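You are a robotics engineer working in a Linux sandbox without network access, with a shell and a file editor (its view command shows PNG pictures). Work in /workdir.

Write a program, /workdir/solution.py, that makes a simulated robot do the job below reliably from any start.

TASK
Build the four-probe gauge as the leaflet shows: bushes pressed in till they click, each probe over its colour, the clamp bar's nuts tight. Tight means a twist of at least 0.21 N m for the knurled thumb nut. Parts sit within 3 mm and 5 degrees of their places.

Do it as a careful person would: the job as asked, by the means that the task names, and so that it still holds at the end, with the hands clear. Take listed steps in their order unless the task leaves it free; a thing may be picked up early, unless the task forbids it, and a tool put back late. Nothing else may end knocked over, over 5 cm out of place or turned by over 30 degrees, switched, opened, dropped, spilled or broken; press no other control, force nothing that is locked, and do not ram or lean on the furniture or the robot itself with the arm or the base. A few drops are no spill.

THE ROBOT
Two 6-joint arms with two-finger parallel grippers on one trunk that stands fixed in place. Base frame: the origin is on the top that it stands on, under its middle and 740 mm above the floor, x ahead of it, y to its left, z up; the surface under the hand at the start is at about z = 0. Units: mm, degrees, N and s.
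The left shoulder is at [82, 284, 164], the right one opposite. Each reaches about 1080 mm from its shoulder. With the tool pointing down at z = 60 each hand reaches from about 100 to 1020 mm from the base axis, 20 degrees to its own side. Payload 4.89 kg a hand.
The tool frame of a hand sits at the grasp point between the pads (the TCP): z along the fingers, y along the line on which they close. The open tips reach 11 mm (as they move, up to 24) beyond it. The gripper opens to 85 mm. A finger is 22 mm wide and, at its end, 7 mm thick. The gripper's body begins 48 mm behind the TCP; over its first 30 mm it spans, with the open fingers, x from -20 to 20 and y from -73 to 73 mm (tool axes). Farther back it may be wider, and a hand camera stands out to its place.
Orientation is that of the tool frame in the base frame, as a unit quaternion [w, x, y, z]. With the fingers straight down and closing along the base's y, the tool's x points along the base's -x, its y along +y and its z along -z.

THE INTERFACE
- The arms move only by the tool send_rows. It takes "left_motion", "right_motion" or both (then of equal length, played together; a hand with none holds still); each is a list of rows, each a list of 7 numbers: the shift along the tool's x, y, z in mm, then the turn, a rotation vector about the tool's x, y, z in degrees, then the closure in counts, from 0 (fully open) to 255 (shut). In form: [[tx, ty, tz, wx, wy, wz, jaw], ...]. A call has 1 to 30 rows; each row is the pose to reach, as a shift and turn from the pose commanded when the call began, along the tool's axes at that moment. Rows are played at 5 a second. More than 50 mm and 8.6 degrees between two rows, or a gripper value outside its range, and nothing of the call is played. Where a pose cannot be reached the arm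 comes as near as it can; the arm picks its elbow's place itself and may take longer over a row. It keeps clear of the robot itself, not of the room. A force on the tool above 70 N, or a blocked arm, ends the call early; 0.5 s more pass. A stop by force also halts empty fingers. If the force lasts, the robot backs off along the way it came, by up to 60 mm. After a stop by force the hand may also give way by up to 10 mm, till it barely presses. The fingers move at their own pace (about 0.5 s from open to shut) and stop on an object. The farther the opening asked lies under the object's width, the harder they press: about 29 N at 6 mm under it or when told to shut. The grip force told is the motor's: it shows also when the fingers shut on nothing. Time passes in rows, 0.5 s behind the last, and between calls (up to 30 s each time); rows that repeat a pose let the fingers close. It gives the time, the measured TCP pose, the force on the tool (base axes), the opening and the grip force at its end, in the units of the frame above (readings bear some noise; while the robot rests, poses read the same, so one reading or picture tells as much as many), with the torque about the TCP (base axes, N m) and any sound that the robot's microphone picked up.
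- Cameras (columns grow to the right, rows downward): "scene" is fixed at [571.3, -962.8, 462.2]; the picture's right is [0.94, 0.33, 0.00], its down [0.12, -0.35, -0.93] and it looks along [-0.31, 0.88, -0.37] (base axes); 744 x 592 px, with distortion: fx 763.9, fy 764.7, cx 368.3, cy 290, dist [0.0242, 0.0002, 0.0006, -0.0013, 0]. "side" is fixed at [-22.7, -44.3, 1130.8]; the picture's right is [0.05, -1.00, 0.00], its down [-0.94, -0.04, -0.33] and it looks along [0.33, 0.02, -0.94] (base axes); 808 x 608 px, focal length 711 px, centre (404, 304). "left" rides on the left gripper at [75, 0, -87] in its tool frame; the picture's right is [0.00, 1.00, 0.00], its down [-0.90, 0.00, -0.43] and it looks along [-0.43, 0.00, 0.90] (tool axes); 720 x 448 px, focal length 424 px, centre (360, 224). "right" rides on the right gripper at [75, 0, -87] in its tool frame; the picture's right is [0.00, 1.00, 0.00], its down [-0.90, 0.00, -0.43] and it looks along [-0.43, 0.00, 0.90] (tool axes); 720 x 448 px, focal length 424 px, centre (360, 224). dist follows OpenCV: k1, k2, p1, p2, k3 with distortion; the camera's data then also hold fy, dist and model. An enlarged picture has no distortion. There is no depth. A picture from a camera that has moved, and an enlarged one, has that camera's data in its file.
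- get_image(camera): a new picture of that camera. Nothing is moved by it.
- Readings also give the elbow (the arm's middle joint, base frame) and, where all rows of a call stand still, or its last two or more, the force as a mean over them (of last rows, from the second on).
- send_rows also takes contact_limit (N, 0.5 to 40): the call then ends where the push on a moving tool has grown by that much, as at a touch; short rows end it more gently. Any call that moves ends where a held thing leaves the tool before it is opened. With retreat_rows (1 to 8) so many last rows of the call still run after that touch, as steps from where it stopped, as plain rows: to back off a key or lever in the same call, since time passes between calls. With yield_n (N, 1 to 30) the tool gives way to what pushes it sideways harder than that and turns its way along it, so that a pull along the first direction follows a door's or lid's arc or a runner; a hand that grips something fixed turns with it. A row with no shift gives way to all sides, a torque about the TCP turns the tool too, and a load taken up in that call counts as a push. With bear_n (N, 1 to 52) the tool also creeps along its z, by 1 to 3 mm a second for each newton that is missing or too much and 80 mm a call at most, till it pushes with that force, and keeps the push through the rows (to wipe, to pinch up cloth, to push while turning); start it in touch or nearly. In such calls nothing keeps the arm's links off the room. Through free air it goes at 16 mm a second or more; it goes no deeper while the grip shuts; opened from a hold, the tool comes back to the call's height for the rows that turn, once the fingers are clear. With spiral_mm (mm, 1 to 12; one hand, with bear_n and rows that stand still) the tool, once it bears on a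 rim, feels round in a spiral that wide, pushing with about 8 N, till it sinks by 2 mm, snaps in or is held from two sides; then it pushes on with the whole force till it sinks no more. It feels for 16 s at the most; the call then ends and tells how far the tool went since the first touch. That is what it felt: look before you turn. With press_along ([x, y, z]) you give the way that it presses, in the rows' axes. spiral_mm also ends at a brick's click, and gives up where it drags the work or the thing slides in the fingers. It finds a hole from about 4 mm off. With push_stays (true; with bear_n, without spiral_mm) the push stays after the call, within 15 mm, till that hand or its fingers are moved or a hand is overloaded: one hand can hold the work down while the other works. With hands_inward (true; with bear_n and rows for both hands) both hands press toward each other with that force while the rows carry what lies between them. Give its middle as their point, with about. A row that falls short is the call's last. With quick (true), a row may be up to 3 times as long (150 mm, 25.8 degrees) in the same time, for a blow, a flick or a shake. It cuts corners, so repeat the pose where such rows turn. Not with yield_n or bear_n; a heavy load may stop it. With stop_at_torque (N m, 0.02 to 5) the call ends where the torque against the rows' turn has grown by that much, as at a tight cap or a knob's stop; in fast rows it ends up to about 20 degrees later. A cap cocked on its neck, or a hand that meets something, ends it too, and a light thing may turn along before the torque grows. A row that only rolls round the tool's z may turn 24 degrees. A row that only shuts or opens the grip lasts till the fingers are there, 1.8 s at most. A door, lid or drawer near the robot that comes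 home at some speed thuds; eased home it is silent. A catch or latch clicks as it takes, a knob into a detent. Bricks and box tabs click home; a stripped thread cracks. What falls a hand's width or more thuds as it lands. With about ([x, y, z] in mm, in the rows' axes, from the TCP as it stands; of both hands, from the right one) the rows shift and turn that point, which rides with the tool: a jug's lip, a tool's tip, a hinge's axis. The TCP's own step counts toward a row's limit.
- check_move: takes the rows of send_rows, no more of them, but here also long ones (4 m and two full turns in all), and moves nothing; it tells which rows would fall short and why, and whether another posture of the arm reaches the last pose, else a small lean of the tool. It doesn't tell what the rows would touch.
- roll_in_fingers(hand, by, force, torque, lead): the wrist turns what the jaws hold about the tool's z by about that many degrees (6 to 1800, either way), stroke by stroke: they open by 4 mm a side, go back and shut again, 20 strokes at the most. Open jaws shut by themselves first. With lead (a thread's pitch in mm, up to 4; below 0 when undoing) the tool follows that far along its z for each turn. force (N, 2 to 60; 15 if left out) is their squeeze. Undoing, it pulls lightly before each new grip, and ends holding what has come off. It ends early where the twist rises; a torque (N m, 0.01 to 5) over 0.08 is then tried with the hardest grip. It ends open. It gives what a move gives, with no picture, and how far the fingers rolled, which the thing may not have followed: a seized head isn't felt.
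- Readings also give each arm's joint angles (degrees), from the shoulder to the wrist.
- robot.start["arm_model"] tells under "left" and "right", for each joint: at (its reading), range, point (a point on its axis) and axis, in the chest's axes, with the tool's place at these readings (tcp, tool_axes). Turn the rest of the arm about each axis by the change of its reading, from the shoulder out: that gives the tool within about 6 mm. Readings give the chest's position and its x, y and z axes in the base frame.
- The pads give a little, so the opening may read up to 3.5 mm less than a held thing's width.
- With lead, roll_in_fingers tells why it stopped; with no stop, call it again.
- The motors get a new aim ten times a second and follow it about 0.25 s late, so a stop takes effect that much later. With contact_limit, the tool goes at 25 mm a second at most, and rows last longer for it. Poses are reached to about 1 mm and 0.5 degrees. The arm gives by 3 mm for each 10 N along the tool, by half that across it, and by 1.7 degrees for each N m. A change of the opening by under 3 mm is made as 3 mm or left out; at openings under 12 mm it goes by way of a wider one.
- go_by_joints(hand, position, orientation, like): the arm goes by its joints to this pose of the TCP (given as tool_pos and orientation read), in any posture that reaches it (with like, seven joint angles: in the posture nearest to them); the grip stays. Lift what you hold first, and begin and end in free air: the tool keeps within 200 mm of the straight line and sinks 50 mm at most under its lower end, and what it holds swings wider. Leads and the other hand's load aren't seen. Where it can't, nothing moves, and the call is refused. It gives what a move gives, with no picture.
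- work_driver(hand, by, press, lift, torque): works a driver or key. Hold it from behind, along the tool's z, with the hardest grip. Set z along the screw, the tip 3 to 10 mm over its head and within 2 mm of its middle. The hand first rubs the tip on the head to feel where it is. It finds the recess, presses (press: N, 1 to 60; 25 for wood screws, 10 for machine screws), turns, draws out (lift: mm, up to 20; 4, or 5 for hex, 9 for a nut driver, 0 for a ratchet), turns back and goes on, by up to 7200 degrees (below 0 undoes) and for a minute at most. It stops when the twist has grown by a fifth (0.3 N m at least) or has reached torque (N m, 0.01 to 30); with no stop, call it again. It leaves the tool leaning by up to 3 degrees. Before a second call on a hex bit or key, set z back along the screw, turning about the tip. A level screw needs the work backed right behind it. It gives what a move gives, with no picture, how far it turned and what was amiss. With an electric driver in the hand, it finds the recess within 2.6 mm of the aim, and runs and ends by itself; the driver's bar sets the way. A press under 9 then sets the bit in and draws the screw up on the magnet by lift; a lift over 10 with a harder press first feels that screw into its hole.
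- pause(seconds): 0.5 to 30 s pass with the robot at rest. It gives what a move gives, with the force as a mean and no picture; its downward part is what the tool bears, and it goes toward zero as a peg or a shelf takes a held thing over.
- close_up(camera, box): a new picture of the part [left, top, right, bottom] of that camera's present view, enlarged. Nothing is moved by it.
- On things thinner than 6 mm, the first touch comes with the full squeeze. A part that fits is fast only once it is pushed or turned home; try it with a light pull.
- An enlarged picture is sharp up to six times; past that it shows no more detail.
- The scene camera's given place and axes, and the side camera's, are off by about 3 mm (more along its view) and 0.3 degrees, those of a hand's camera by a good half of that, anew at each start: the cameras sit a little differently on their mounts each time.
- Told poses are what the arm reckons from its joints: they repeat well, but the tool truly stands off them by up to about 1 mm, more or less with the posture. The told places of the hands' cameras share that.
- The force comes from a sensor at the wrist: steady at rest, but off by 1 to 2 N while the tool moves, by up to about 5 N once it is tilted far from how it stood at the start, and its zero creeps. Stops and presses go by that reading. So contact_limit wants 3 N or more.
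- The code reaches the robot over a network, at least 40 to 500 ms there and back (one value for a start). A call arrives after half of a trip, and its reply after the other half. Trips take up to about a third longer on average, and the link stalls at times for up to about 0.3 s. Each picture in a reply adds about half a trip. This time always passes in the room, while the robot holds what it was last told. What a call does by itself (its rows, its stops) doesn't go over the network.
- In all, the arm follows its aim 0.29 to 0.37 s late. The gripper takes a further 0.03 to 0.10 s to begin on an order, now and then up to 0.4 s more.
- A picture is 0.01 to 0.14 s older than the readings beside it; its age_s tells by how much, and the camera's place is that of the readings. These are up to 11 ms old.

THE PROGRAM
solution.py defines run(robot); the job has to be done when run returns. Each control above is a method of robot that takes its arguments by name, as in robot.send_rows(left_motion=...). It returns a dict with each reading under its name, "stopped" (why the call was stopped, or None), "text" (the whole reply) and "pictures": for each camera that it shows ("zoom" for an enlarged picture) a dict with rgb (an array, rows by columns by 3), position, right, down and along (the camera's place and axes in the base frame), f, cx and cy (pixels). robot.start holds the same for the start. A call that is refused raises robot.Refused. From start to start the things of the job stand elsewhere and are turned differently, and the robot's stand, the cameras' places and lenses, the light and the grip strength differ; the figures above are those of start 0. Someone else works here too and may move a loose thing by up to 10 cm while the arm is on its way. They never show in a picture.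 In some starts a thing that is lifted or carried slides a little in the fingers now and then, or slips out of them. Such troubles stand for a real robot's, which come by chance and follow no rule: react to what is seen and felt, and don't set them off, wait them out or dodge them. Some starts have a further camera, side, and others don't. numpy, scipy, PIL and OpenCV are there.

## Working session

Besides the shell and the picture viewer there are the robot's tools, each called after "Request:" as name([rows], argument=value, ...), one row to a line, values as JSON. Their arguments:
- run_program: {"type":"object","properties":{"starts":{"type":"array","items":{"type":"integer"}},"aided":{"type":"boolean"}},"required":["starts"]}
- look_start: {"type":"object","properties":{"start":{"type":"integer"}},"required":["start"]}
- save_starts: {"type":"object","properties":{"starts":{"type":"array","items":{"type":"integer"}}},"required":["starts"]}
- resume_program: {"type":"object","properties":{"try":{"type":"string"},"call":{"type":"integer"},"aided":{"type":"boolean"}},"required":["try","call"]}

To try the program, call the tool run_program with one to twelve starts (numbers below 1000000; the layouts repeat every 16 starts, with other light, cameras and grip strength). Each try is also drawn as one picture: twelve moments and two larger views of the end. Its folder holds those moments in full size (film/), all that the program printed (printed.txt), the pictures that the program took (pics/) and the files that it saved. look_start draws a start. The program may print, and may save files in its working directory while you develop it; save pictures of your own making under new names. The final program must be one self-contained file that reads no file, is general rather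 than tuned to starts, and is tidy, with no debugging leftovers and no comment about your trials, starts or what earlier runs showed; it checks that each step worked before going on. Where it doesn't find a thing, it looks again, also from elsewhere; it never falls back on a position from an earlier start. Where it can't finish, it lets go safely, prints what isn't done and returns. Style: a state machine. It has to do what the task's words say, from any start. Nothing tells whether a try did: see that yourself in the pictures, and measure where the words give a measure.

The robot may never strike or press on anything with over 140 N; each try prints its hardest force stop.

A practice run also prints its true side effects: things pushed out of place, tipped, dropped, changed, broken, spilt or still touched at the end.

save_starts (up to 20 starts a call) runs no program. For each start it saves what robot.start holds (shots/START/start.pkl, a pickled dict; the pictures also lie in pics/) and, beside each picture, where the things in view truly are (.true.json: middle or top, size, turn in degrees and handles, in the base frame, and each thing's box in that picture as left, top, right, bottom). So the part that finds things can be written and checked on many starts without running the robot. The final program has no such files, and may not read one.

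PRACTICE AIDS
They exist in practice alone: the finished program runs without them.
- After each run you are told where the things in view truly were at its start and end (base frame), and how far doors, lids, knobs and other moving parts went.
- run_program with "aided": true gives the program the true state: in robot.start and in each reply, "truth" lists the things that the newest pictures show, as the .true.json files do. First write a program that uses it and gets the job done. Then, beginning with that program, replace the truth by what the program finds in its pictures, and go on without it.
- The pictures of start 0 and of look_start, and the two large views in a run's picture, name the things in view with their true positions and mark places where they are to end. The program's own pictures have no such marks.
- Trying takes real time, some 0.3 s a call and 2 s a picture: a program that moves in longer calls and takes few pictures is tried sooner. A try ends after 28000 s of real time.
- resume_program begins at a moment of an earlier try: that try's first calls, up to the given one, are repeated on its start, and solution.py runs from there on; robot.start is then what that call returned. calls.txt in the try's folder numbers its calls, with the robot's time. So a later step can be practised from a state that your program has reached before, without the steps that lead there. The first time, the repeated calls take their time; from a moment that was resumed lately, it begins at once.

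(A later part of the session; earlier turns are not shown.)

View /workdir/v/m0.png

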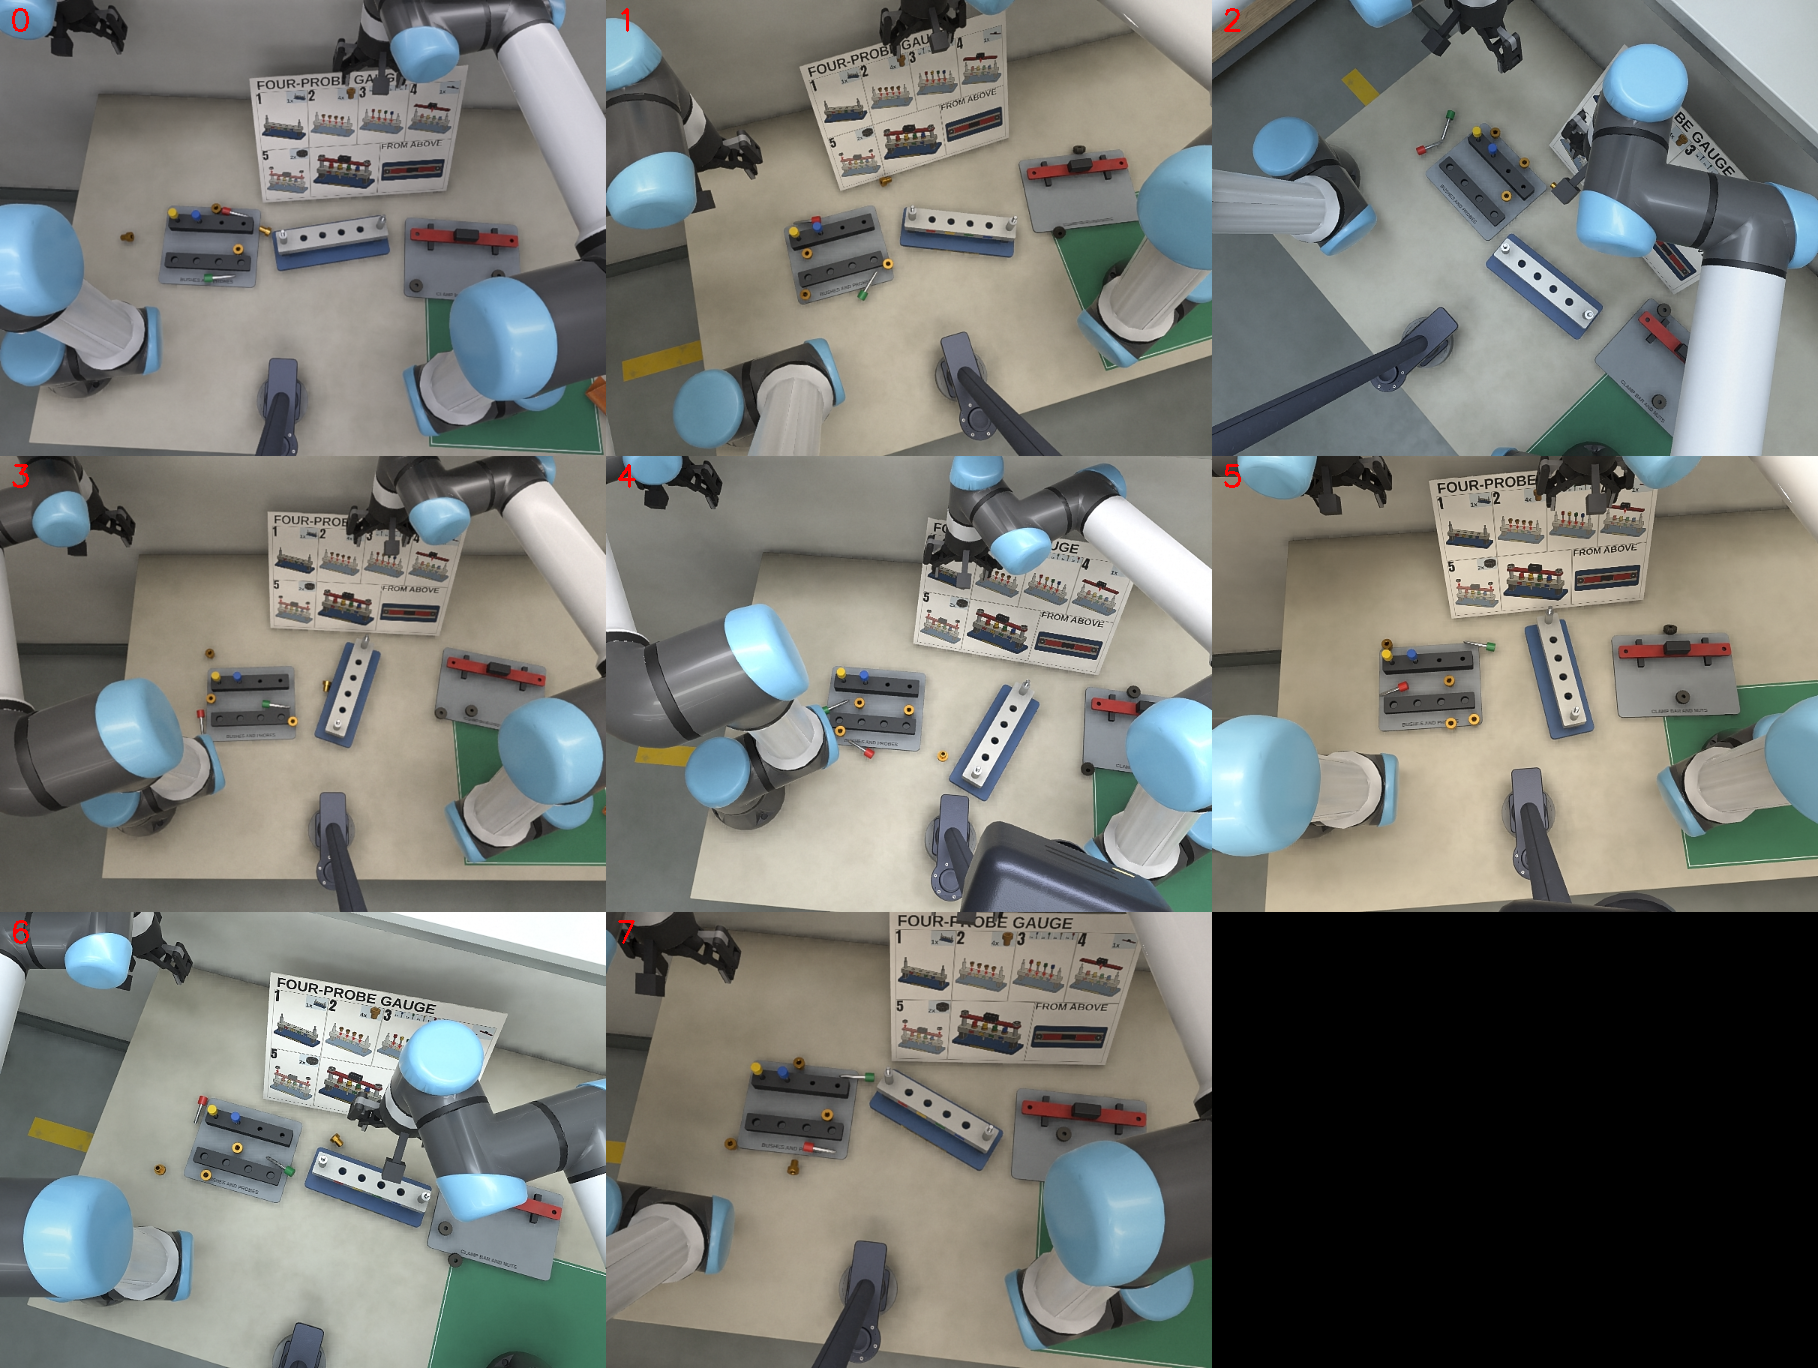

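View /workdir/v/m1.png

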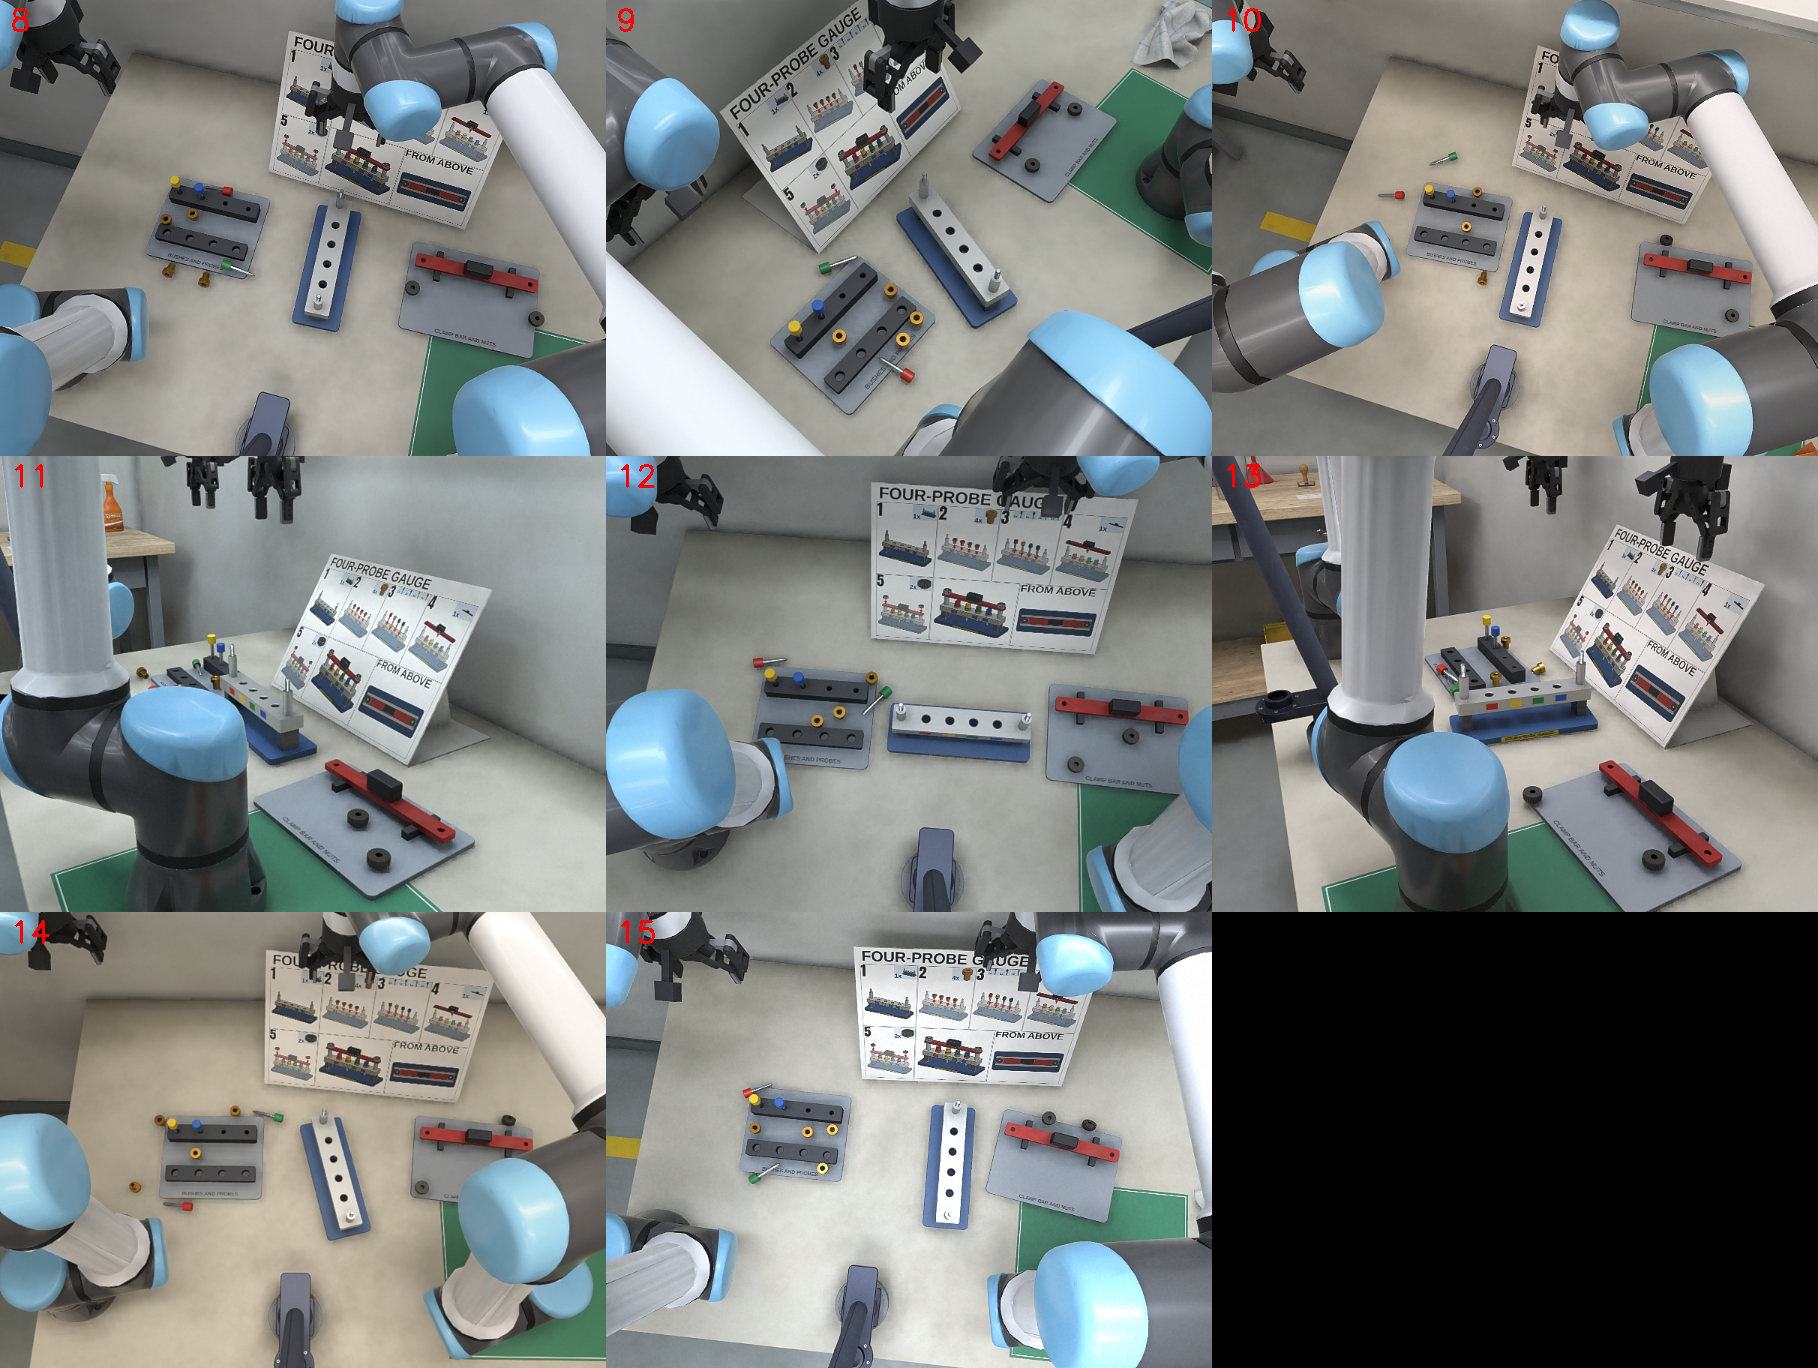

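```bash
cd /workdir; mkdir -p dev; cat > dev/base0.py <<'EOF'
import numpy as np, cv2, pickle, time
from scipy.spatial.transform import Rotation as Rot, Slerp

def qmat(q): return Rot.from_quat([q[1],q[2],q[3],q[0]]).as_matrix()
def mquat(R):
    q=Rot.from_matrix(R).as_quat(); return [q[3],q[0],q[1],q[2]]
def rot(axis,deg):
    a=np.asarray(axis,float); return Rot.from_rotvec(a/np.linalg.norm(a)*np.radians(deg)).as_matrix()
DOWN=np.array([[-1.,0,0],[0,1,0],[0,0,-1]])
def down(yaw,pitch=0): return rot([0,0,1],yaw)@DOWN@rot([0,1,0],pitch)

class Bot:
    def __init__(s,robot):
        s.r=robot; s.last=robot.start; s.jaw={'left':0,'right':0}; s.n=0
    def pose(s,h): return np.array(s.last[h+'_tool_pos']),qmat(s.last[h+'_orientation'])
    def move(s,h,p,R=None,jaw=None,step=45,astep=8,**kw):
        p0,R0=s.pose(h); R=R0 if R is None else R
        if jaw is not None: s.jaw[h]=jaw
        d=R0.T@(np.asarray(p,float)-p0); w=np.degrees(Rot.from_matrix(R0.T@R).as_rotvec())
        n=max(1,int(np.ceil(max(np.linalg.norm(d)/step,np.linalg.norm(w)/astep))))
        rows=[list(map(float,np.r_[d*k/n,w*k/n,s.jaw[h]])) for k in range(1,n+1)]
        t=time.time()
        s.last=s.r.send_rows(**{h+'_motion':rows},**kw)
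        print('move',h,np.round(p,1),'->',s.last[h+'_tool_pos'],s.last[h+'_joint angles'],s.last['stopped'],s.last['clock'],list(s.last.get('pictures',{})),round(time.time()-t,2))
        return s.last
    def save(s,name,pic,extra=None):
        cv2.imwrite(name+'.png',pic['rgb'][:,:,::-1].copy())
        d={k:v for k,v in pic.items() if k!='rgb'}; d['read']={k:v for k,v in s.last.items() if k!='pictures'}; d['extra']=extra
        pickle.dump(d,open(name+'.pkl','wb'))
    def shot(s,name,cam,box=None):
        t=time.time()
        r=s.r.get_image(camera=cam) if box is None else s.r.close_up(camera=cam,box=box)
        pic=list(r['pictures'].values())[0]
        print('shot',name,list(r['pictures']),pic['rgb'].shape,[k for k in r if k!='pictures'],round(time.time()-t,2))
        s.save(name,pic,r.get('truth')); return pic
EOF
cat dev/base0.py > solution.py; cat >> solution.py <<'EOF'
def run(robot):
    b=Bot(robot)
    print(robot.start.get('truth'))
    print([a for a in dir(robot) if not a.startswith('_')])
    r=b.move('right',[300,-110,330],down(180*0,-25))
    print(r['text'])
    b.shot('leaf','right')
    b.shot('leaf_a','right',[120,60,360,260])
    b.shot('leaf_b','right',[340,60,580,260])
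    b.move('right',[360,-85,230],down(0))
    b.shot('frame','right')
    b.shot('frame_a','right',[120,60,360,260])
    b.move('right',[330,-370,180],down(0))
    b.shot('bar','right')
    b.move('left',[330,200,250],down(0))
    b.shot('tray','left')
    b.move('left',[370,130,130],down(0))
    b.shot('tray2','left')
    r=robot.close_up(camera='left',box=[240,100,480,260]); print(r['text']); b.save('tray2z',r['pictures']['zoom'])
    print(robot.check_move(left_motion=[[0,0,-50,0,60,0,0]])['text'])
EOF
```

```text
(no output)
```

Request:
run_program(starts=[0], aided=true)

```text
start 0: the program ran to its end; ended at 15 s after 15 calls; force stops 0; side effects: none; picture: runs/002_start0/film.png
truly, at the start (base frame, mm): gauge frame middle [336.0, -85.0, 67.0], turned 102.0 degrees; red gauge probe middle [392.0, 128.0, 15.0], turned 175.0 degrees; yellow gauge probe middle [363.0, 251.0, 48.0], turned -90.0 degrees; green gauge probe middle [246.0, 149.0, 15.0], turned -170.0 degrees; blue gauge probe middle [363.0, 203.0, 45.0], turned -90.0 degrees; red clamp bar middle [355.0, -374.0, 37.0], turned -92.0 degrees; brass guide bush middle [328.0, 366.0, 10.0], turned 13.0 degrees; brass guide bush middle [305.0, 114.0, 21.0], turned -112.0 degrees; brass guide bush middle [397.0, 171.0, 21.0], turned 178.0 degrees; brass guide bush middle [356.0, 62.0, 13.0], turned 140.0 degrees; knurled thumb nut middle [274.0, -445.0, 16.0], turned 52.0 degrees; knurled thumb nut middle [245.0, -269.0, 16.0], turned 57.0 degrees; leaflet middle [545.0, -126.0, 133.0], turned -83.0 degrees
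truly, at the end (base frame, mm): gauge frame middle [336.0, -85.0, 67.0], turned 102.0 degrees; red gauge probe middle [392.0, 128.0, 15.0], turned 175.0 degrees; yellow gauge probe middle [363.0, 251.0, 48.0], turned -90.0 degrees; green gauge probe middle [246.0, 149.0, 15.0], turned -170.0 degrees; blue gauge probe middle [363.0, 203.0, 45.0], turned -90.0 degrees; red clamp bar middle [355.0, -374.0, 37.0], turned -92.0 degrees; brass guide bush middle [328.0, 366.0, 10.0], turned 13.0 degrees; brass guide bush middle [305.0, 114.0, 21.0], turned -112.0 degrees; brass guide bush middle [397.0, 171.0, 21.0], turned 178.0 degrees; brass guide bush middle [356.0, 62.0, 13.0], turned 140.0 degrees; knurled thumb nut middle [274.0, -445.0, 16.0], turned 52.0 degrees; knurled thumb nut middle [245.0, -269.0, 16.0], turned 57.0 degrees; bush board middle [318.0, 179.0, 17.0], turned -90.0 degrees; clamp bar board middle [310.0, -373.0, 10.0], turned -92.0 degrees; leaflet middle [545.0, -126.0, 133.0], turned -83.0 degrees
t': 0, 'foot_top_z': [8.0, 23.0]}, {'name': 'knurled thumb nut', 'centre': [245.0, -269.0, 16.0], 'size': [28.0, 28.0, 15.0], 'yaw': 57.0, 'tilt': 0, 'foot_top_z': [8.0, 23.0]}, {'name': 'leaflet', 'centre': [545.0, -126.0, 133.0], 'size': [420.0, 193.0, 265.0], 'yaw': -83.0, 'tilt': 0, 'foot_top_z': [0.0, 265.0]}]
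['Refused', 'start']
move right [ 300 -110  330] -> [299.6, -110.2, 330.0] [42.8, -24.2, 0.0, 119.4, 114.3, 106.7, 40.2] None 2.0 [] 1.14
clock: 2.0
left_tool_pos: [596.6, 372.1, 314.9]
left_orientation: [-0.001, 0.0, 1.0, -0.001]
left_wrist_force: [-0.2, 0.0, 0.5]
left_wrist_torque: [0.0, -0.04, -0.01]
left_finger_gap: 85.2
left_finger_force: 0.1
left_joint angles: [-9.3, 4.2, 0.0, 90.2, 94.4, 90.0, -9.3]
left_elbow: [91.9, 418.0, 587.9]
right_tool_pos: [299.6, -110.2, 330.0]
right_orientation: [0.218, 0.002, 0.976, 0.002]
right_wrist_force: [-0.4, -0.6, -0.2]
right_wrist_torque: [0.08, -0.12, 0.08]
right_finger_gap: 85.2
right_finger_force: 0.1
right_joint angles: [42.8, -24.2, 0.0, 119.4, 114.3, 106.7, 40.2]
right_elbow: [-73.0, -532.8, 552.0]
right joints allow a turn about the tool's z of: [130.0, -210.0]
chest position: [0.0, 0.2, 164.2]
chest axes: [[1.0, -0.0001, 0.0], [0.0001, 1.0, 0.0], [0.0, 0.0, 1.0]]
shot leaf ['right'] (448, 720, 3) ['stopped', 'text', 'taken', 'truth'] 0.75
shot leaf_a ['zoom'] (448, 720, 3) ['stopped', 'text', '2.24 times; it has an f, cx and cy of its own', 'truth'] 0.78
shot leaf_b ['zoom'] (448, 720, 3) ['stopped', 'text', '2.24 times; it has an f, cx and cy of its own', 'truth'] 0.6
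move right [360 -85 230] -> [359.9, -85.0, 229.7] [31.0, -6.1, 0.0, 113.1, 106.9, 90.3, 31.0] None 5.2 [] 1.07
shot frame ['right'] (448, 720, 3) ['stopped', 'text', 'taken', 'truth'] 1.06
shot frame_a ['zoom'] (448, 720, 3) ['stopped', 'text', '2.24 times; it has an f, cx and cy of its own', 'truth'] 0.7
move right [ 330 -370  180] -> [330.3, -369.4, 180.4] [-18.8, -34.4, 0.0, 138.0, 103.2, 89.8, -18.9] None 8.4 [] 1.32
shot bar ['right'] (448, 720, 3) ['stopped', 'text', 'taken', 'truth'] 0.82
move left [330 200 250] -> [329.1, 200.3, 250.0] [16.6, -23.0, 0.0, 122.3, 99.3, 90.1, 16.6] None 11.4 [] 2.28
shot tray ['left'] (448, 720, 3) ['stopped', 'text', 'taken', 'truth'] 1.04
move left [370 130 130] -> [370.6, 129.8, 130.5] [24.7, -3.1, 0.0, 126.4, 123.1, 90.1, 24.7] None 13.5 [] 1.06
shot tray2 ['left'] (448, 720, 3) ['stopped', 'text', 'taken', 'truth'] 0.65
2.80 times; it has an f, cx and cy of its own
every row is in reach
```

```bash
cd /workdir; ls -R runs/002_start0; cat runs/002_start0/calls.txt; head -c 1500 runs/002_start0/printed.txt
```

```text
runs/002_start0:
bar.pkl
bar.png
calls.txt
film
film.png
frame.pkl
frame.png
frame_a.pkl
frame_a.png
leaf.pkl
leaf.png
leaf_a.pkl
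leaf_a.png
leaf_b.pkl
leaf_b.png
pics
printed.txt
solution.py
tray.pkl
tray.png
tray2.pkl
tray2.png
tray2z.pkl
tray2z.png

runs/002_start0/film:
00_0s.png
01_0s.png
02_5s.png
03_5s.png
04_5s.png
05_5s.png
06_11s.png
07_11s.png
08_11s.png
09_11s.png
10_15s.png
11_15s.png

runs/002_start0/pics:
000_left.json
000_left.png
000_right.json
000_right.png
000_scene.json
000_scene.png
000_side.json
000_side.png
002_right.json
002_right.png
003_zoom.json
003_zoom.png
004_zoom.json
004_zoom.png
007_right.json
007_right.png
008_zoom.json
008_zoom.png
010_right.json
010_right.png
013_left.json
013_left.png
015_left.json
015_left.png
016_zoom.json
016_zoom.png
1 2.0 s send_rows
2 2.3 s get_image
3 2.8 s close_up
4 3.2 s close_up
5 5.2 s send_rows
6 5.5 s get_image
7 6.0 s close_up
8 8.4 s send_rows
9 8.7 s get_image
10 11.4 s send_rows
11 11.7 s get_image
12 13.5 s send_rows
13 13.8 s get_image
14 14.3 s close_up
15 14.7 s check_move
[{'name': 'gauge frame', 'centre': [336.0, -85.0, 67.0], 'size': [250.0, 90.0, 134.0], 'yaw': 102.0, 'tilt': 0, 'foot_top_z': [0.0, 134.0]}, {'name': 'red gauge probe', 'centre': [392.0, 128.0, 15.0], 'size': [18.0, 18.0, 62.0], 'yaw': 175.0, 'tilt': 83, 'foot_top_z': [-1.0, 31.0]}, {'name': 'yellow gauge probe', 'centre': [363.0, 251.0, 48.0], 'size': [18.0, 18.0, 80.0], 'yaw': -90.0, 'tilt': 0, 'foot_top_z': [8.0, 88.0]}, {'name': 'green gauge probe', 'centre': [246.0, 149.0, 15.0], 'size': [18.0, 18.0, 68.0], 'yaw': -170.0, 'tilt': 84, 'foot_top_z': [1.0, 29.0]}, {'name': 'blue gauge probe', 'centre': [363.0, 203.0, 45.0], 'size': [18.0, 18.0, 74.0], 'yaw': -90.0, 'tilt': 0, 'foot_top_z': [8.0, 82.0]}, {'name': 'red clamp bar', 'centre': [355.0, -374.0, 37.0], 'size': [232.0, 26.0, 34.0], 'yaw': -92.0, 'tilt': 0, 'foot_top_z': [20.0, 54.0]}, {'name': 'brass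 guide bush', 'centre': [328.0, 366.0, 10.0], 'size': [22.0, 22.0, 25.0], 'yaw': 13.0, 'tilt': 75, 'foot_top_z': [-8.0, 28.0]}, {'name': 'brass guide bush', 'centre': [305.0, 114.0, 21.0], 'size': [22.0, 22.0, 25.0], 'yaw': -112.0, 'tilt': 0, 'foot_top_z': [8.0, 33.0]}, {'name': 'brass guide bush', 'centre': [397.0, 171.0, 21.0], 'size': [22.0, 22.0, 25.0], 'yaw': 178.0, 'tilt': 0, 'foot_top_z': [8.0, 33.0]}, {'name': 'brass guide bush', 'centre': [356.0, 62.0, 13.0], 'size': [22.0, 22.0, 25.0], 'yaw': 140.0, 'tilt': 98, 'foot_top_z': [-3.0, 28.0]}, {'name': 'knurled thumb nut', 'centre': [274.0, -445.0, 16.0], 'size': [
```

View /workdir/runs/002_start0/film.png

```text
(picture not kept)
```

```bash
cd /workdir; cat > dev/mont.py <<'EOF'
import sys,cv2,numpy as np,os
def mont(files,out,cols=2,scale=1.0,rot=False):
    ims=[]
    for f in files:
        im=cv2.imread(f)
        if rot: im=im[::-1,::-1].copy()
        im=cv2.resize(im,None,fx=scale,fy=scale,interpolation=cv2.INTER_AREA)
        cv2.putText(im,os.path.basename(f)[:-4],(4,14),0,.5,(0,0,255),1); ims.append(im)
    H=max(i.shape[0] for i in ims);W=max(i.shape[1] for i in ims)
    rows=(len(ims)+cols-1)//cols
    M=np.zeros((rows*H,cols*W,3),np.uint8)
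    for k,i in enumerate(ims): M[k//cols*H:k//cols*H+i.shape[0],k%cols*W:k%cols*W+i.shape[1]]=i
    cv2.imwrite(out,M)
if __name__=='__main__':
    mont(sys.argv[4:],sys.argv[1],int(sys.argv[2]),abs(float(sys.argv[3])),float(sys.argv[3])<0)
EOF
cd runs/002_start0; python3 ../../dev/mont.py ../../v/a.png 2 -1 leaf.png leaf_a.png frame.png tray.png tray2.png tray2z.png
```

```text
(no output)
```

View /workdir/v/a.png

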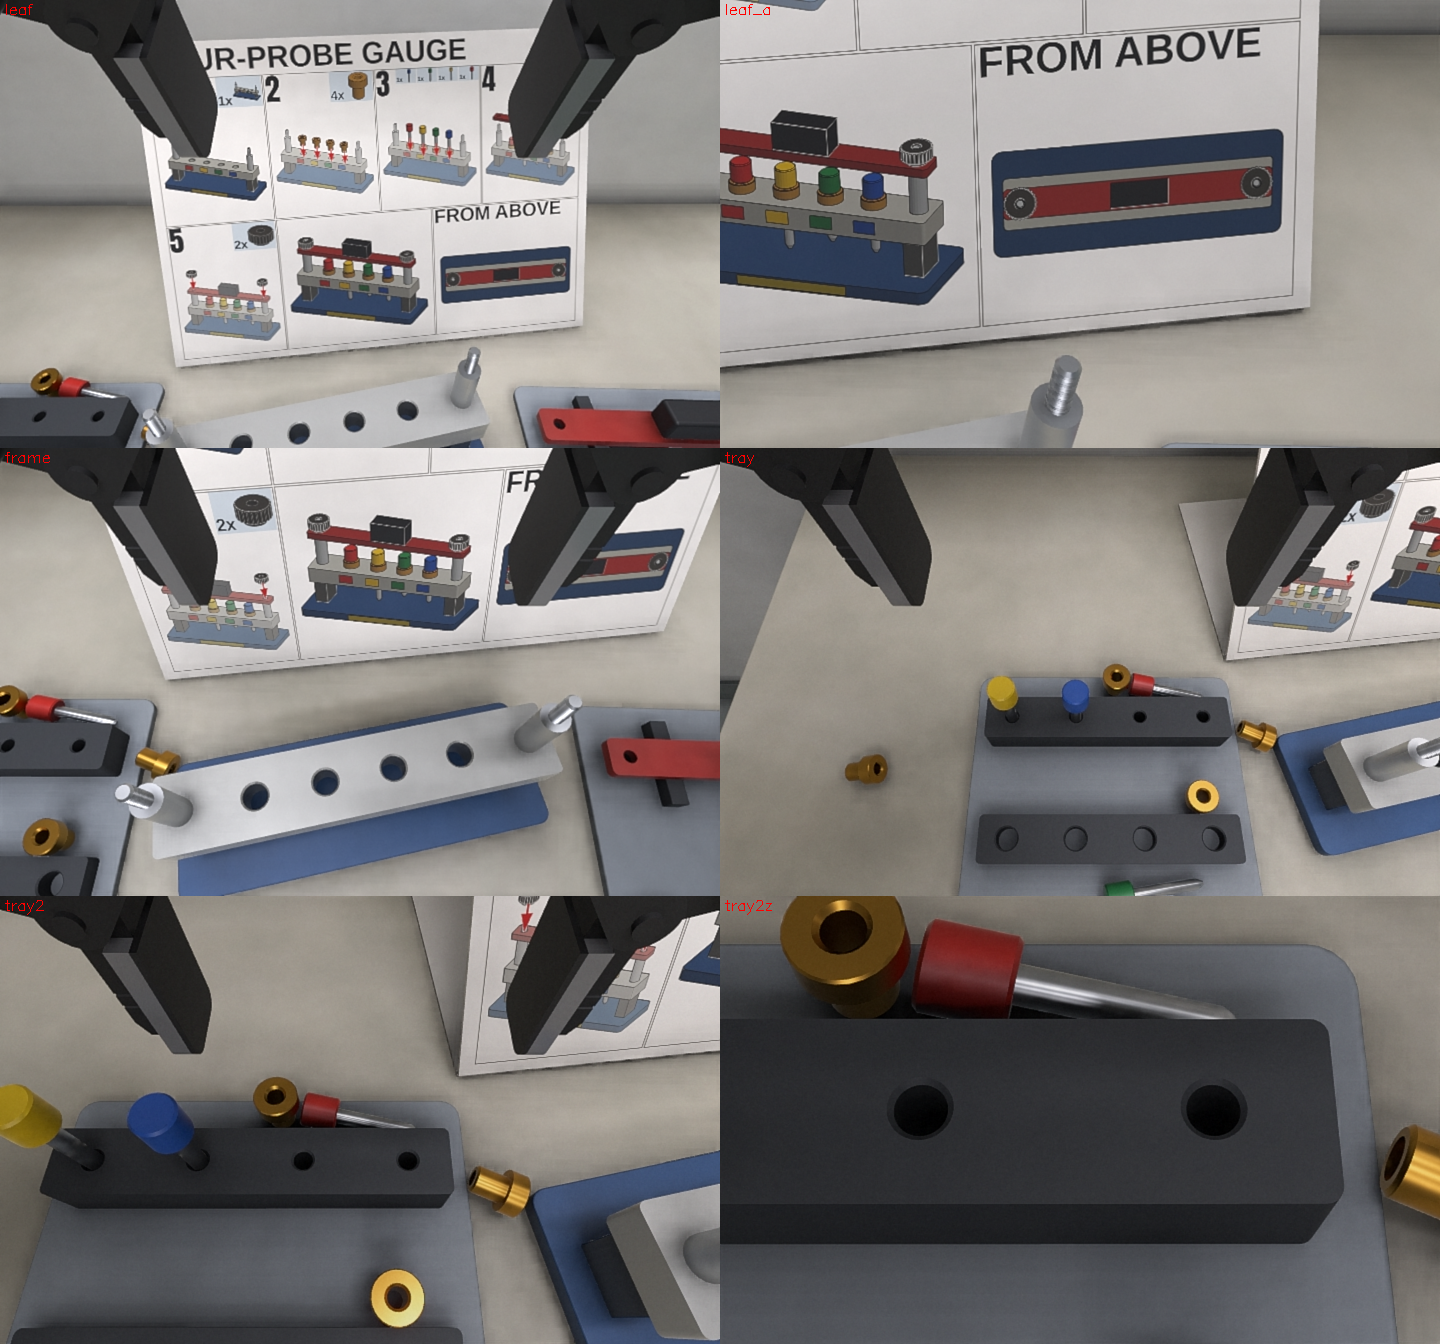

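```bash
cd /workdir; cat > dev/kin0.py <<'EOF'
class Kin:
    def __init__(s,start,h):
        m=start['arm_model'][h]; s.s=1 if h=='left' else -1
        s.B=np.array(m['point'][0])+np.array(start['chest position']); s.lim=np.array(m['range'])[[0,1,3,4,5,6]]
    def ik(s,p,R):
        z=R[:,2]; W=np.asarray(p,float)-242*z-s.B
        r=np.hypot(W[0],W[1]); psi=np.arctan2(W[1],W[0])+s.s*np.arcsin(134/r)
        u=np.array([np.cos(psi),np.sin(psi),0]); n=np.array([-u[1],u[0],0])
        a=np.cross(z,n); a/=np.linalg.norm(a)
        P=W-100*a; x,y=P@u,P[2]; d=np.hypot(x,y)
        q4=np.pi-np.arccos((425**2+392**2-d*d)/(2*425*392))
        q2=np.arctan2(x,y)-np.arccos((425**2+d*d-392**2)/(2*425*d))
        q5=q2+q4+np.arctan2(a[2],a@u)
        q6=np.arccos(-s.s*(z@n))
        q7=s.s*np.arctan2(-(R[:,1]@a),-(R[:,0]@a))
        return np.degrees([-s.s*psi,q2,q4,q5,q6,q7])
EOF
cat dev/base0.py dev/kin0.py > /tmp/k.py; cat >> /tmp/k.py <<'EOF'
import glob
st=pickle.load(open('shots/0/start.pkl','rb'))
np.set_printoptions(precision=1,suppress=True)
for f in ['leaf','bar','tray','tray2']:
    d=pickle.load(open(f'runs/002_start0/{f}.pkl','rb'))['read']
    for h in ['left','right']:
        print(h,Kin(st,h).ik(d[h+'_tool_pos'],qmat(d[h+'_orientation'])),d[h+'_joint angles'])
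EOF
python3 /tmp/k.py
```

```text
left [-9.3  4.2 90.3 94.4 89.9 -9.3] [-9.3, 4.2, 0.0, 90.2, 94.4, 90.0, -9.3]
right [ 42.8 -24.3 119.5 114.3 106.7  40.2] [42.8, -24.2, 0.0, 119.4, 114.3, 106.7, 40.2]
left [-9.3  4.2 90.3 94.5 89.9 -9.3] [-9.3, 4.2, 0.0, 90.3, 94.4, 89.9, -9.3]
right [-18.7 -34.4 138.  103.3  89.9 -18.9] [-18.8, -34.4, 0.0, 138.0, 103.2, 89.8, -18.9]
left [ 16.7 -23.  122.3  99.4  90.1  16.7] [16.6, -23.0, 0.0, 122.3, 99.3, 90.1, 16.6]
right [-18.5 -34.2 137.9 103.3  90.1 -18.6] [-18.6, -34.3, 0.0, 137.9, 103.3, 90.1, -18.7]
left [ 24.8  -3.  126.4 123.1  90.1  24.8] [24.7, -3.1, 0.0, 126.4, 123.1, 90.1, 24.7]
right [-18.6 -34.3 137.9 103.3  90.1 -18.7] [-18.6, -34.3, 0.0, 137.9, 103.3, 90.1, -18.7]
```

```bash
cd /workdir; cat >> dev/base0.py <<'EOF'
def proj(pic,P):
    d=np.asarray(P,float)-pic['position']; z=d@pic['along']
    return np.stack([pic['cx']+pic['f']*(d@pic['right'])/z,pic['cy']+pic['f']*(d@pic['down'])/z],-1)
def zoom_at(b,name,pic,cam,P,w):
    u,v=proj(pic,P); h=w*448/720
    u=np.clip(u,w/2,720-w/2); v=np.clip(v,h/2,448-h/2)
    return b.shot(name,cam,[int(u-w/2),int(v-h/2),int(u+w/2),int(v+h/2)])
def look(b,h,P,dist,yaw,pitch,**kw):
    R=down(yaw,pitch); al=R@np.array([-.43,0,.9]); al/=np.linalg.norm(al)
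    cam=np.asarray(P,float)-dist*al
    return b.move(h,cam-R@np.array([75,0,-87.]),R,**kw)
EOF
cat dev/base0.py dev/kin0.py > solution.py; cat >> solution.py <<'EOF'
def run(robot):
    b=Bot(robot)
    b.move('left',[450,430,330],down(0))
    b.move('right',[350,-200,330],down(0))
    F=np.array([305,-53,67.]); ax=np.array([np.cos(np.radians(-9)),np.sin(np.radians(-9)),0])
    b.move('right',[300,-250,300],down(81,-30))
    look(b,'right',F+[0,0,30],260,81,-45)
    p=b.shot('f_front','right')
    zoom_at(b,'f_front_l',p,'right',F-ax*100+[0,0,35],180)
    zoom_at(b,'f_front_r',p,'right',F+ax*100+[0,0,35],180)
    zoom_at(b,'f_front_lab',p,'right',F+[-7,-45,-60],240)
    zoom_at(b,'f_front_c',p,'right',F+[-3,-20,-10],300)
    b.move('right',[300,-200,300],down(81,0))
    look(b,'right',F+[0,0,0],250,81,20)
    p=b.shot('f_top','right')
    zoom_at(b,'f_top_c',p,'right',F+ax*18,120)
    zoom_at(b,'f_top_l',p,'right',F-ax*100+[0,0,35],150)
    b.move('right',[300,-200,300],down(0,0))
    look(b,'right',[231,-252,23],150,0,0)
    p=b.shot('nut','right'); zoom_at(b,'nut_z',p,'right',[231,-252,16],130)
    look(b,'right',[370,-352,30],230,5,0)
    p=b.shot('bar','right'); zoom_at(b,'bar_z',p,'right',[361,-252,30],130); zoom_at(b,'bar_c',p,'right',[370,-352,40],200)
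    b.move('right',[400,-250,330],down(0,0))
    b.move('right',[350,-150,330],down(130,0))
    b.move('right',[230,-150,300],down(150,-20))
    p=b.shot('trunk','right')
    b.move('right',[350,-150,330],down(90,0))
    b.move('left',[330,170,330],down(90))
    look(b,'right',[330,170,400],340,90,-55)
    for j in [0,100,170,200,255]:
        b.move('left',[330,170,330],down(90),jaw=j); print('jaw',j,b.last['left_finger_gap'])
        b.shot(f'g_a{j}','right'); b.shot(f'g_own{j}','left')
    b.move('left',[330,170,330],down(0),jaw=170)
    b.shot('g_b','right')
    b.move('right',[400,-250,330],down(0,0))
    look(b,'left',[311,92,30],150,0,0,jaw=0)
    p=b.shot('bush','left'); zoom_at(b,'bush_z',p,'left',[311,92,22],130)
    look(b,'left',[237,160,15],170,0,0)
    p=b.shot('probe','left'); zoom_at(b,'probe_z',p,'left',[237,160,15],200)
    look(b,'left',[415,120,10],150,0,0)
    p=b.shot('lying','left'); zoom_at(b,'lying_z',p,'left',[415,120,10],130)
    look(b,'left',[310,175,10],300,0,-15)
    p=b.shot('tray','left')
EOF
```

```text
(no output)
```

Request:
run_program(starts=[13], aided=true)

```text
start 13: the program ran to its end; ended at 67 s after 58 calls; force stops 0; side effects: none; picture: runs/003_start13/film.png
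truly, at the start (base frame, mm): gauge frame middle [305.0, -53.0, 67.0], turned -9.0 degrees; red gauge probe middle [237.0, 160.0, 15.0], turned -161.0 degrees; yellow gauge probe middle [353.0, 248.0, 48.0], turned -89.0 degrees; green gauge probe middle [229.0, 109.0, 15.0], turned -4.0 degrees; blue gauge probe middle [354.0, 200.0, 45.0], turned -89.0 degrees; red clamp bar middle [370.0, -352.0, 37.0], turned -85.0 degrees; brass guide bush middle [311.0, 92.0, 21.0], turned -160.0 degrees; brass guide bush middle [275.0, 41.0, 11.0], turned -173.0 degrees; brass guide bush middle [415.0, 120.0, 9.0], turned -47.0 degrees; brass guide bush middle [394.0, 242.0, 21.0], turned 176.0 degrees; knurled thumb nut middle [231.0, -252.0, 16.0], turned 109.0 degrees; knurled thumb nut middle [316.0, -429.0, 16.0], turned -142.0 degrees; leaflet middle [582.0, -3.0, 133.0], turned -89.0 degrees; bush board middle [310.0, 175.0, 17.0], turned -89.0 degrees; clamp bar board middle [325.0, -355.0, 10.0], turned -85.0 degrees
truly, at the end (base frame, mm): gauge frame middle [305.0, -53.0, 67.0], turned -9.0 degrees; red gauge probe middle [238.0, 161.0, 15.0], turned -161.0 degrees; yellow gauge probe middle [355.0, 248.0, 48.0], turned -89.0 degrees; green gauge probe middle [231.0, 110.0, 15.0], turned -4.0 degrees; blue gauge probe middle [356.0, 201.0, 45.0], turned -86.0 degrees; red clamp bar middle [370.0, -352.0, 37.0], turned -85.0 degrees; brass guide bush middle [312.0, 93.0, 21.0], turned -160.0 degrees; brass guide bush middle [275.0, 41.0, 11.0], turned -173.0 degrees; brass guide bush middle [415.0, 120.0, 9.0], turned -47.0 degrees; brass guide bush middle [396.0, 242.0, 21.0], turned 176.0 degrees; knurled thumb nut middle [231.0, -252.0, 16.0], turned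 109.0 degrees; knurled thumb nut middle [316.0, -429.0, 16.0], turned -142.0 degrees; bush board middle [311.0, 176.0, 17.0], turned -89.0 degrees; clamp bar board middle [325.0, -355.0, 10.0], turned -85.0 degrees; leaflet middle [582.0, -3.0, 133.0], turned -89.0 degrees
, 0.0, 108.9, 88.4, 90.3, 111.7] None 42.3 [] 1.06
jaw 100 52.5
shot g_a100 ['right'] (448, 720, 3) ['stopped', 'text', 'taken', 'truth'] 0.99
shot g_own100 ['left'] (448, 720, 3) ['stopped', 'text', 'taken', 'truth'] 0.62
move left [330 170 330] -> [330.0, 170.1, 329.8] [21.2, -20.5, 0.0, 109.0, 88.3, 89.6, 111.2] None 44.6 [] 1.0
jaw 170 28.3
shot g_a170 ['right'] (448, 720, 3) ['stopped', 'text', 'taken', 'truth'] 0.65
shot g_own170 ['left'] (448, 720, 3) ['stopped', 'text', 'taken', 'truth'] 0.57
move left [330 170 330] -> [329.9, 170.1, 329.8] [21.3, -20.7, 0.0, 109.2, 88.8, 89.9, 111.3] None 46.9 [] 1.15
jaw 200 18.5
shot g_a200 ['right'] (448, 720, 3) ['stopped', 'text', 'taken', 'truth'] 0.74
shot g_own200 ['left'] (448, 720, 3) ['stopped', 'text', 'taken', 'truth'] 0.63
move left [330 170 330] -> [329.9, 170.0, 329.7] [21.7, -20.4, 0.0, 109.0, 88.6, 90.3, 111.7] None 49.2 [] 1.38
jaw 255 0.0
shot g_a255 ['right'] (448, 720, 3) ['stopped', 'text', 'taken', 'truth'] 0.64
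shot g_own255 ['left'] (448, 720, 3) ['stopped', 'text', 'taken', 'truth'] 0.6
move left [330 170 330] -> [329.8, 170.0, 330.2] [21.4, -20.6, 0.0, 109.0, 88.5, 90.0, 21.4] None 53.1 [] 2.21
shot g_b ['right'] (448, 720, 3) ['stopped', 'text', 'taken', 'truth'] 0.94
move right [ 400 -250  330] -> [400.5, -249.5, 329.2] [5.9, -18.7, 0.0, 108.1, 89.5, 89.9, 6.0] None 56.9 [] 1.68
move left [321.3  92.   78.3] -> [321.3, 91.6, 78.4] [32.9, 1.7, 0.0, 131.5, 133.1, 90.1, 33.0] None 58.9 [] 1.03
shot bush ['left'] (448, 720, 3) ['stopped', 'text', 'taken', 'truth'] 0.93
shot bush_z ['zoom'] (448, 720, 3) ['stopped', 'text', '5.53 times; it has an f, cx and cy of its own', 'truth'] 0.59
move left [238.7 160.   81.4] -> [239.5, 160.4, 80.7] [30.0, -16.0, 0.0, 145.7, 129.8, 89.8, 29.7] None 61.0 [] 1.04
shot probe ['left'] (448, 720, 3) ['stopped', 'text', 'taken', 'truth'] 0.73
shot probe_z ['zoom'] (448, 720, 3) ['stopped', 'text', '3.58 times; it has an f, cx and cy of its own', 'truth'] 0.68
move left [425.3 120.   58.3] -> [425.3, 120.5, 58.8] [22.9, 10.8, 0.0, 124.8, 135.5, 90.1, 22.8] None 63.5 [] 1.84
shot lying ['left'] (448, 720, 3) ['stopped', 'text', 'taken', 'truth'] 0.75
shot lying_z ['zoom'] (448, 720, 3) ['stopped', 'text', '5.53 times; it has an f, cx and cy of its own', 'truth'] 0.74
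move left [210.  175.  173.4] -> [209.0, 174.7, 173.2] [39.8, -35.7, 0.0, 144.1, 120.5, 99.8, 39.0] None 66.2 [] 2.01
shot tray ['left'] (448, 720, 3) ['stopped', 'text', 'taken', 'truth'] 0.77
```

```bash
cd /workdir/runs/003_start13; python3 ../../dev/mont.py ../../v/a.png 2 -1 f_front.png f_front_l.png f_front_lab.png f_front_c.png f_top.png f_top_c.png; python3 ../../dev/mont.py ../../v/b.png 2 -1 nut_z.png bar.png bar_z.png bush_z.png probe_z.png lying_z.png tray.png trunk.png; python3 ../../dev/mont.py ../../v/c.png 2 -1 g_a0.png g_a170.png g_a255.png g_b.png g_own170.png g_own255.png
```

```text
(no output)
```

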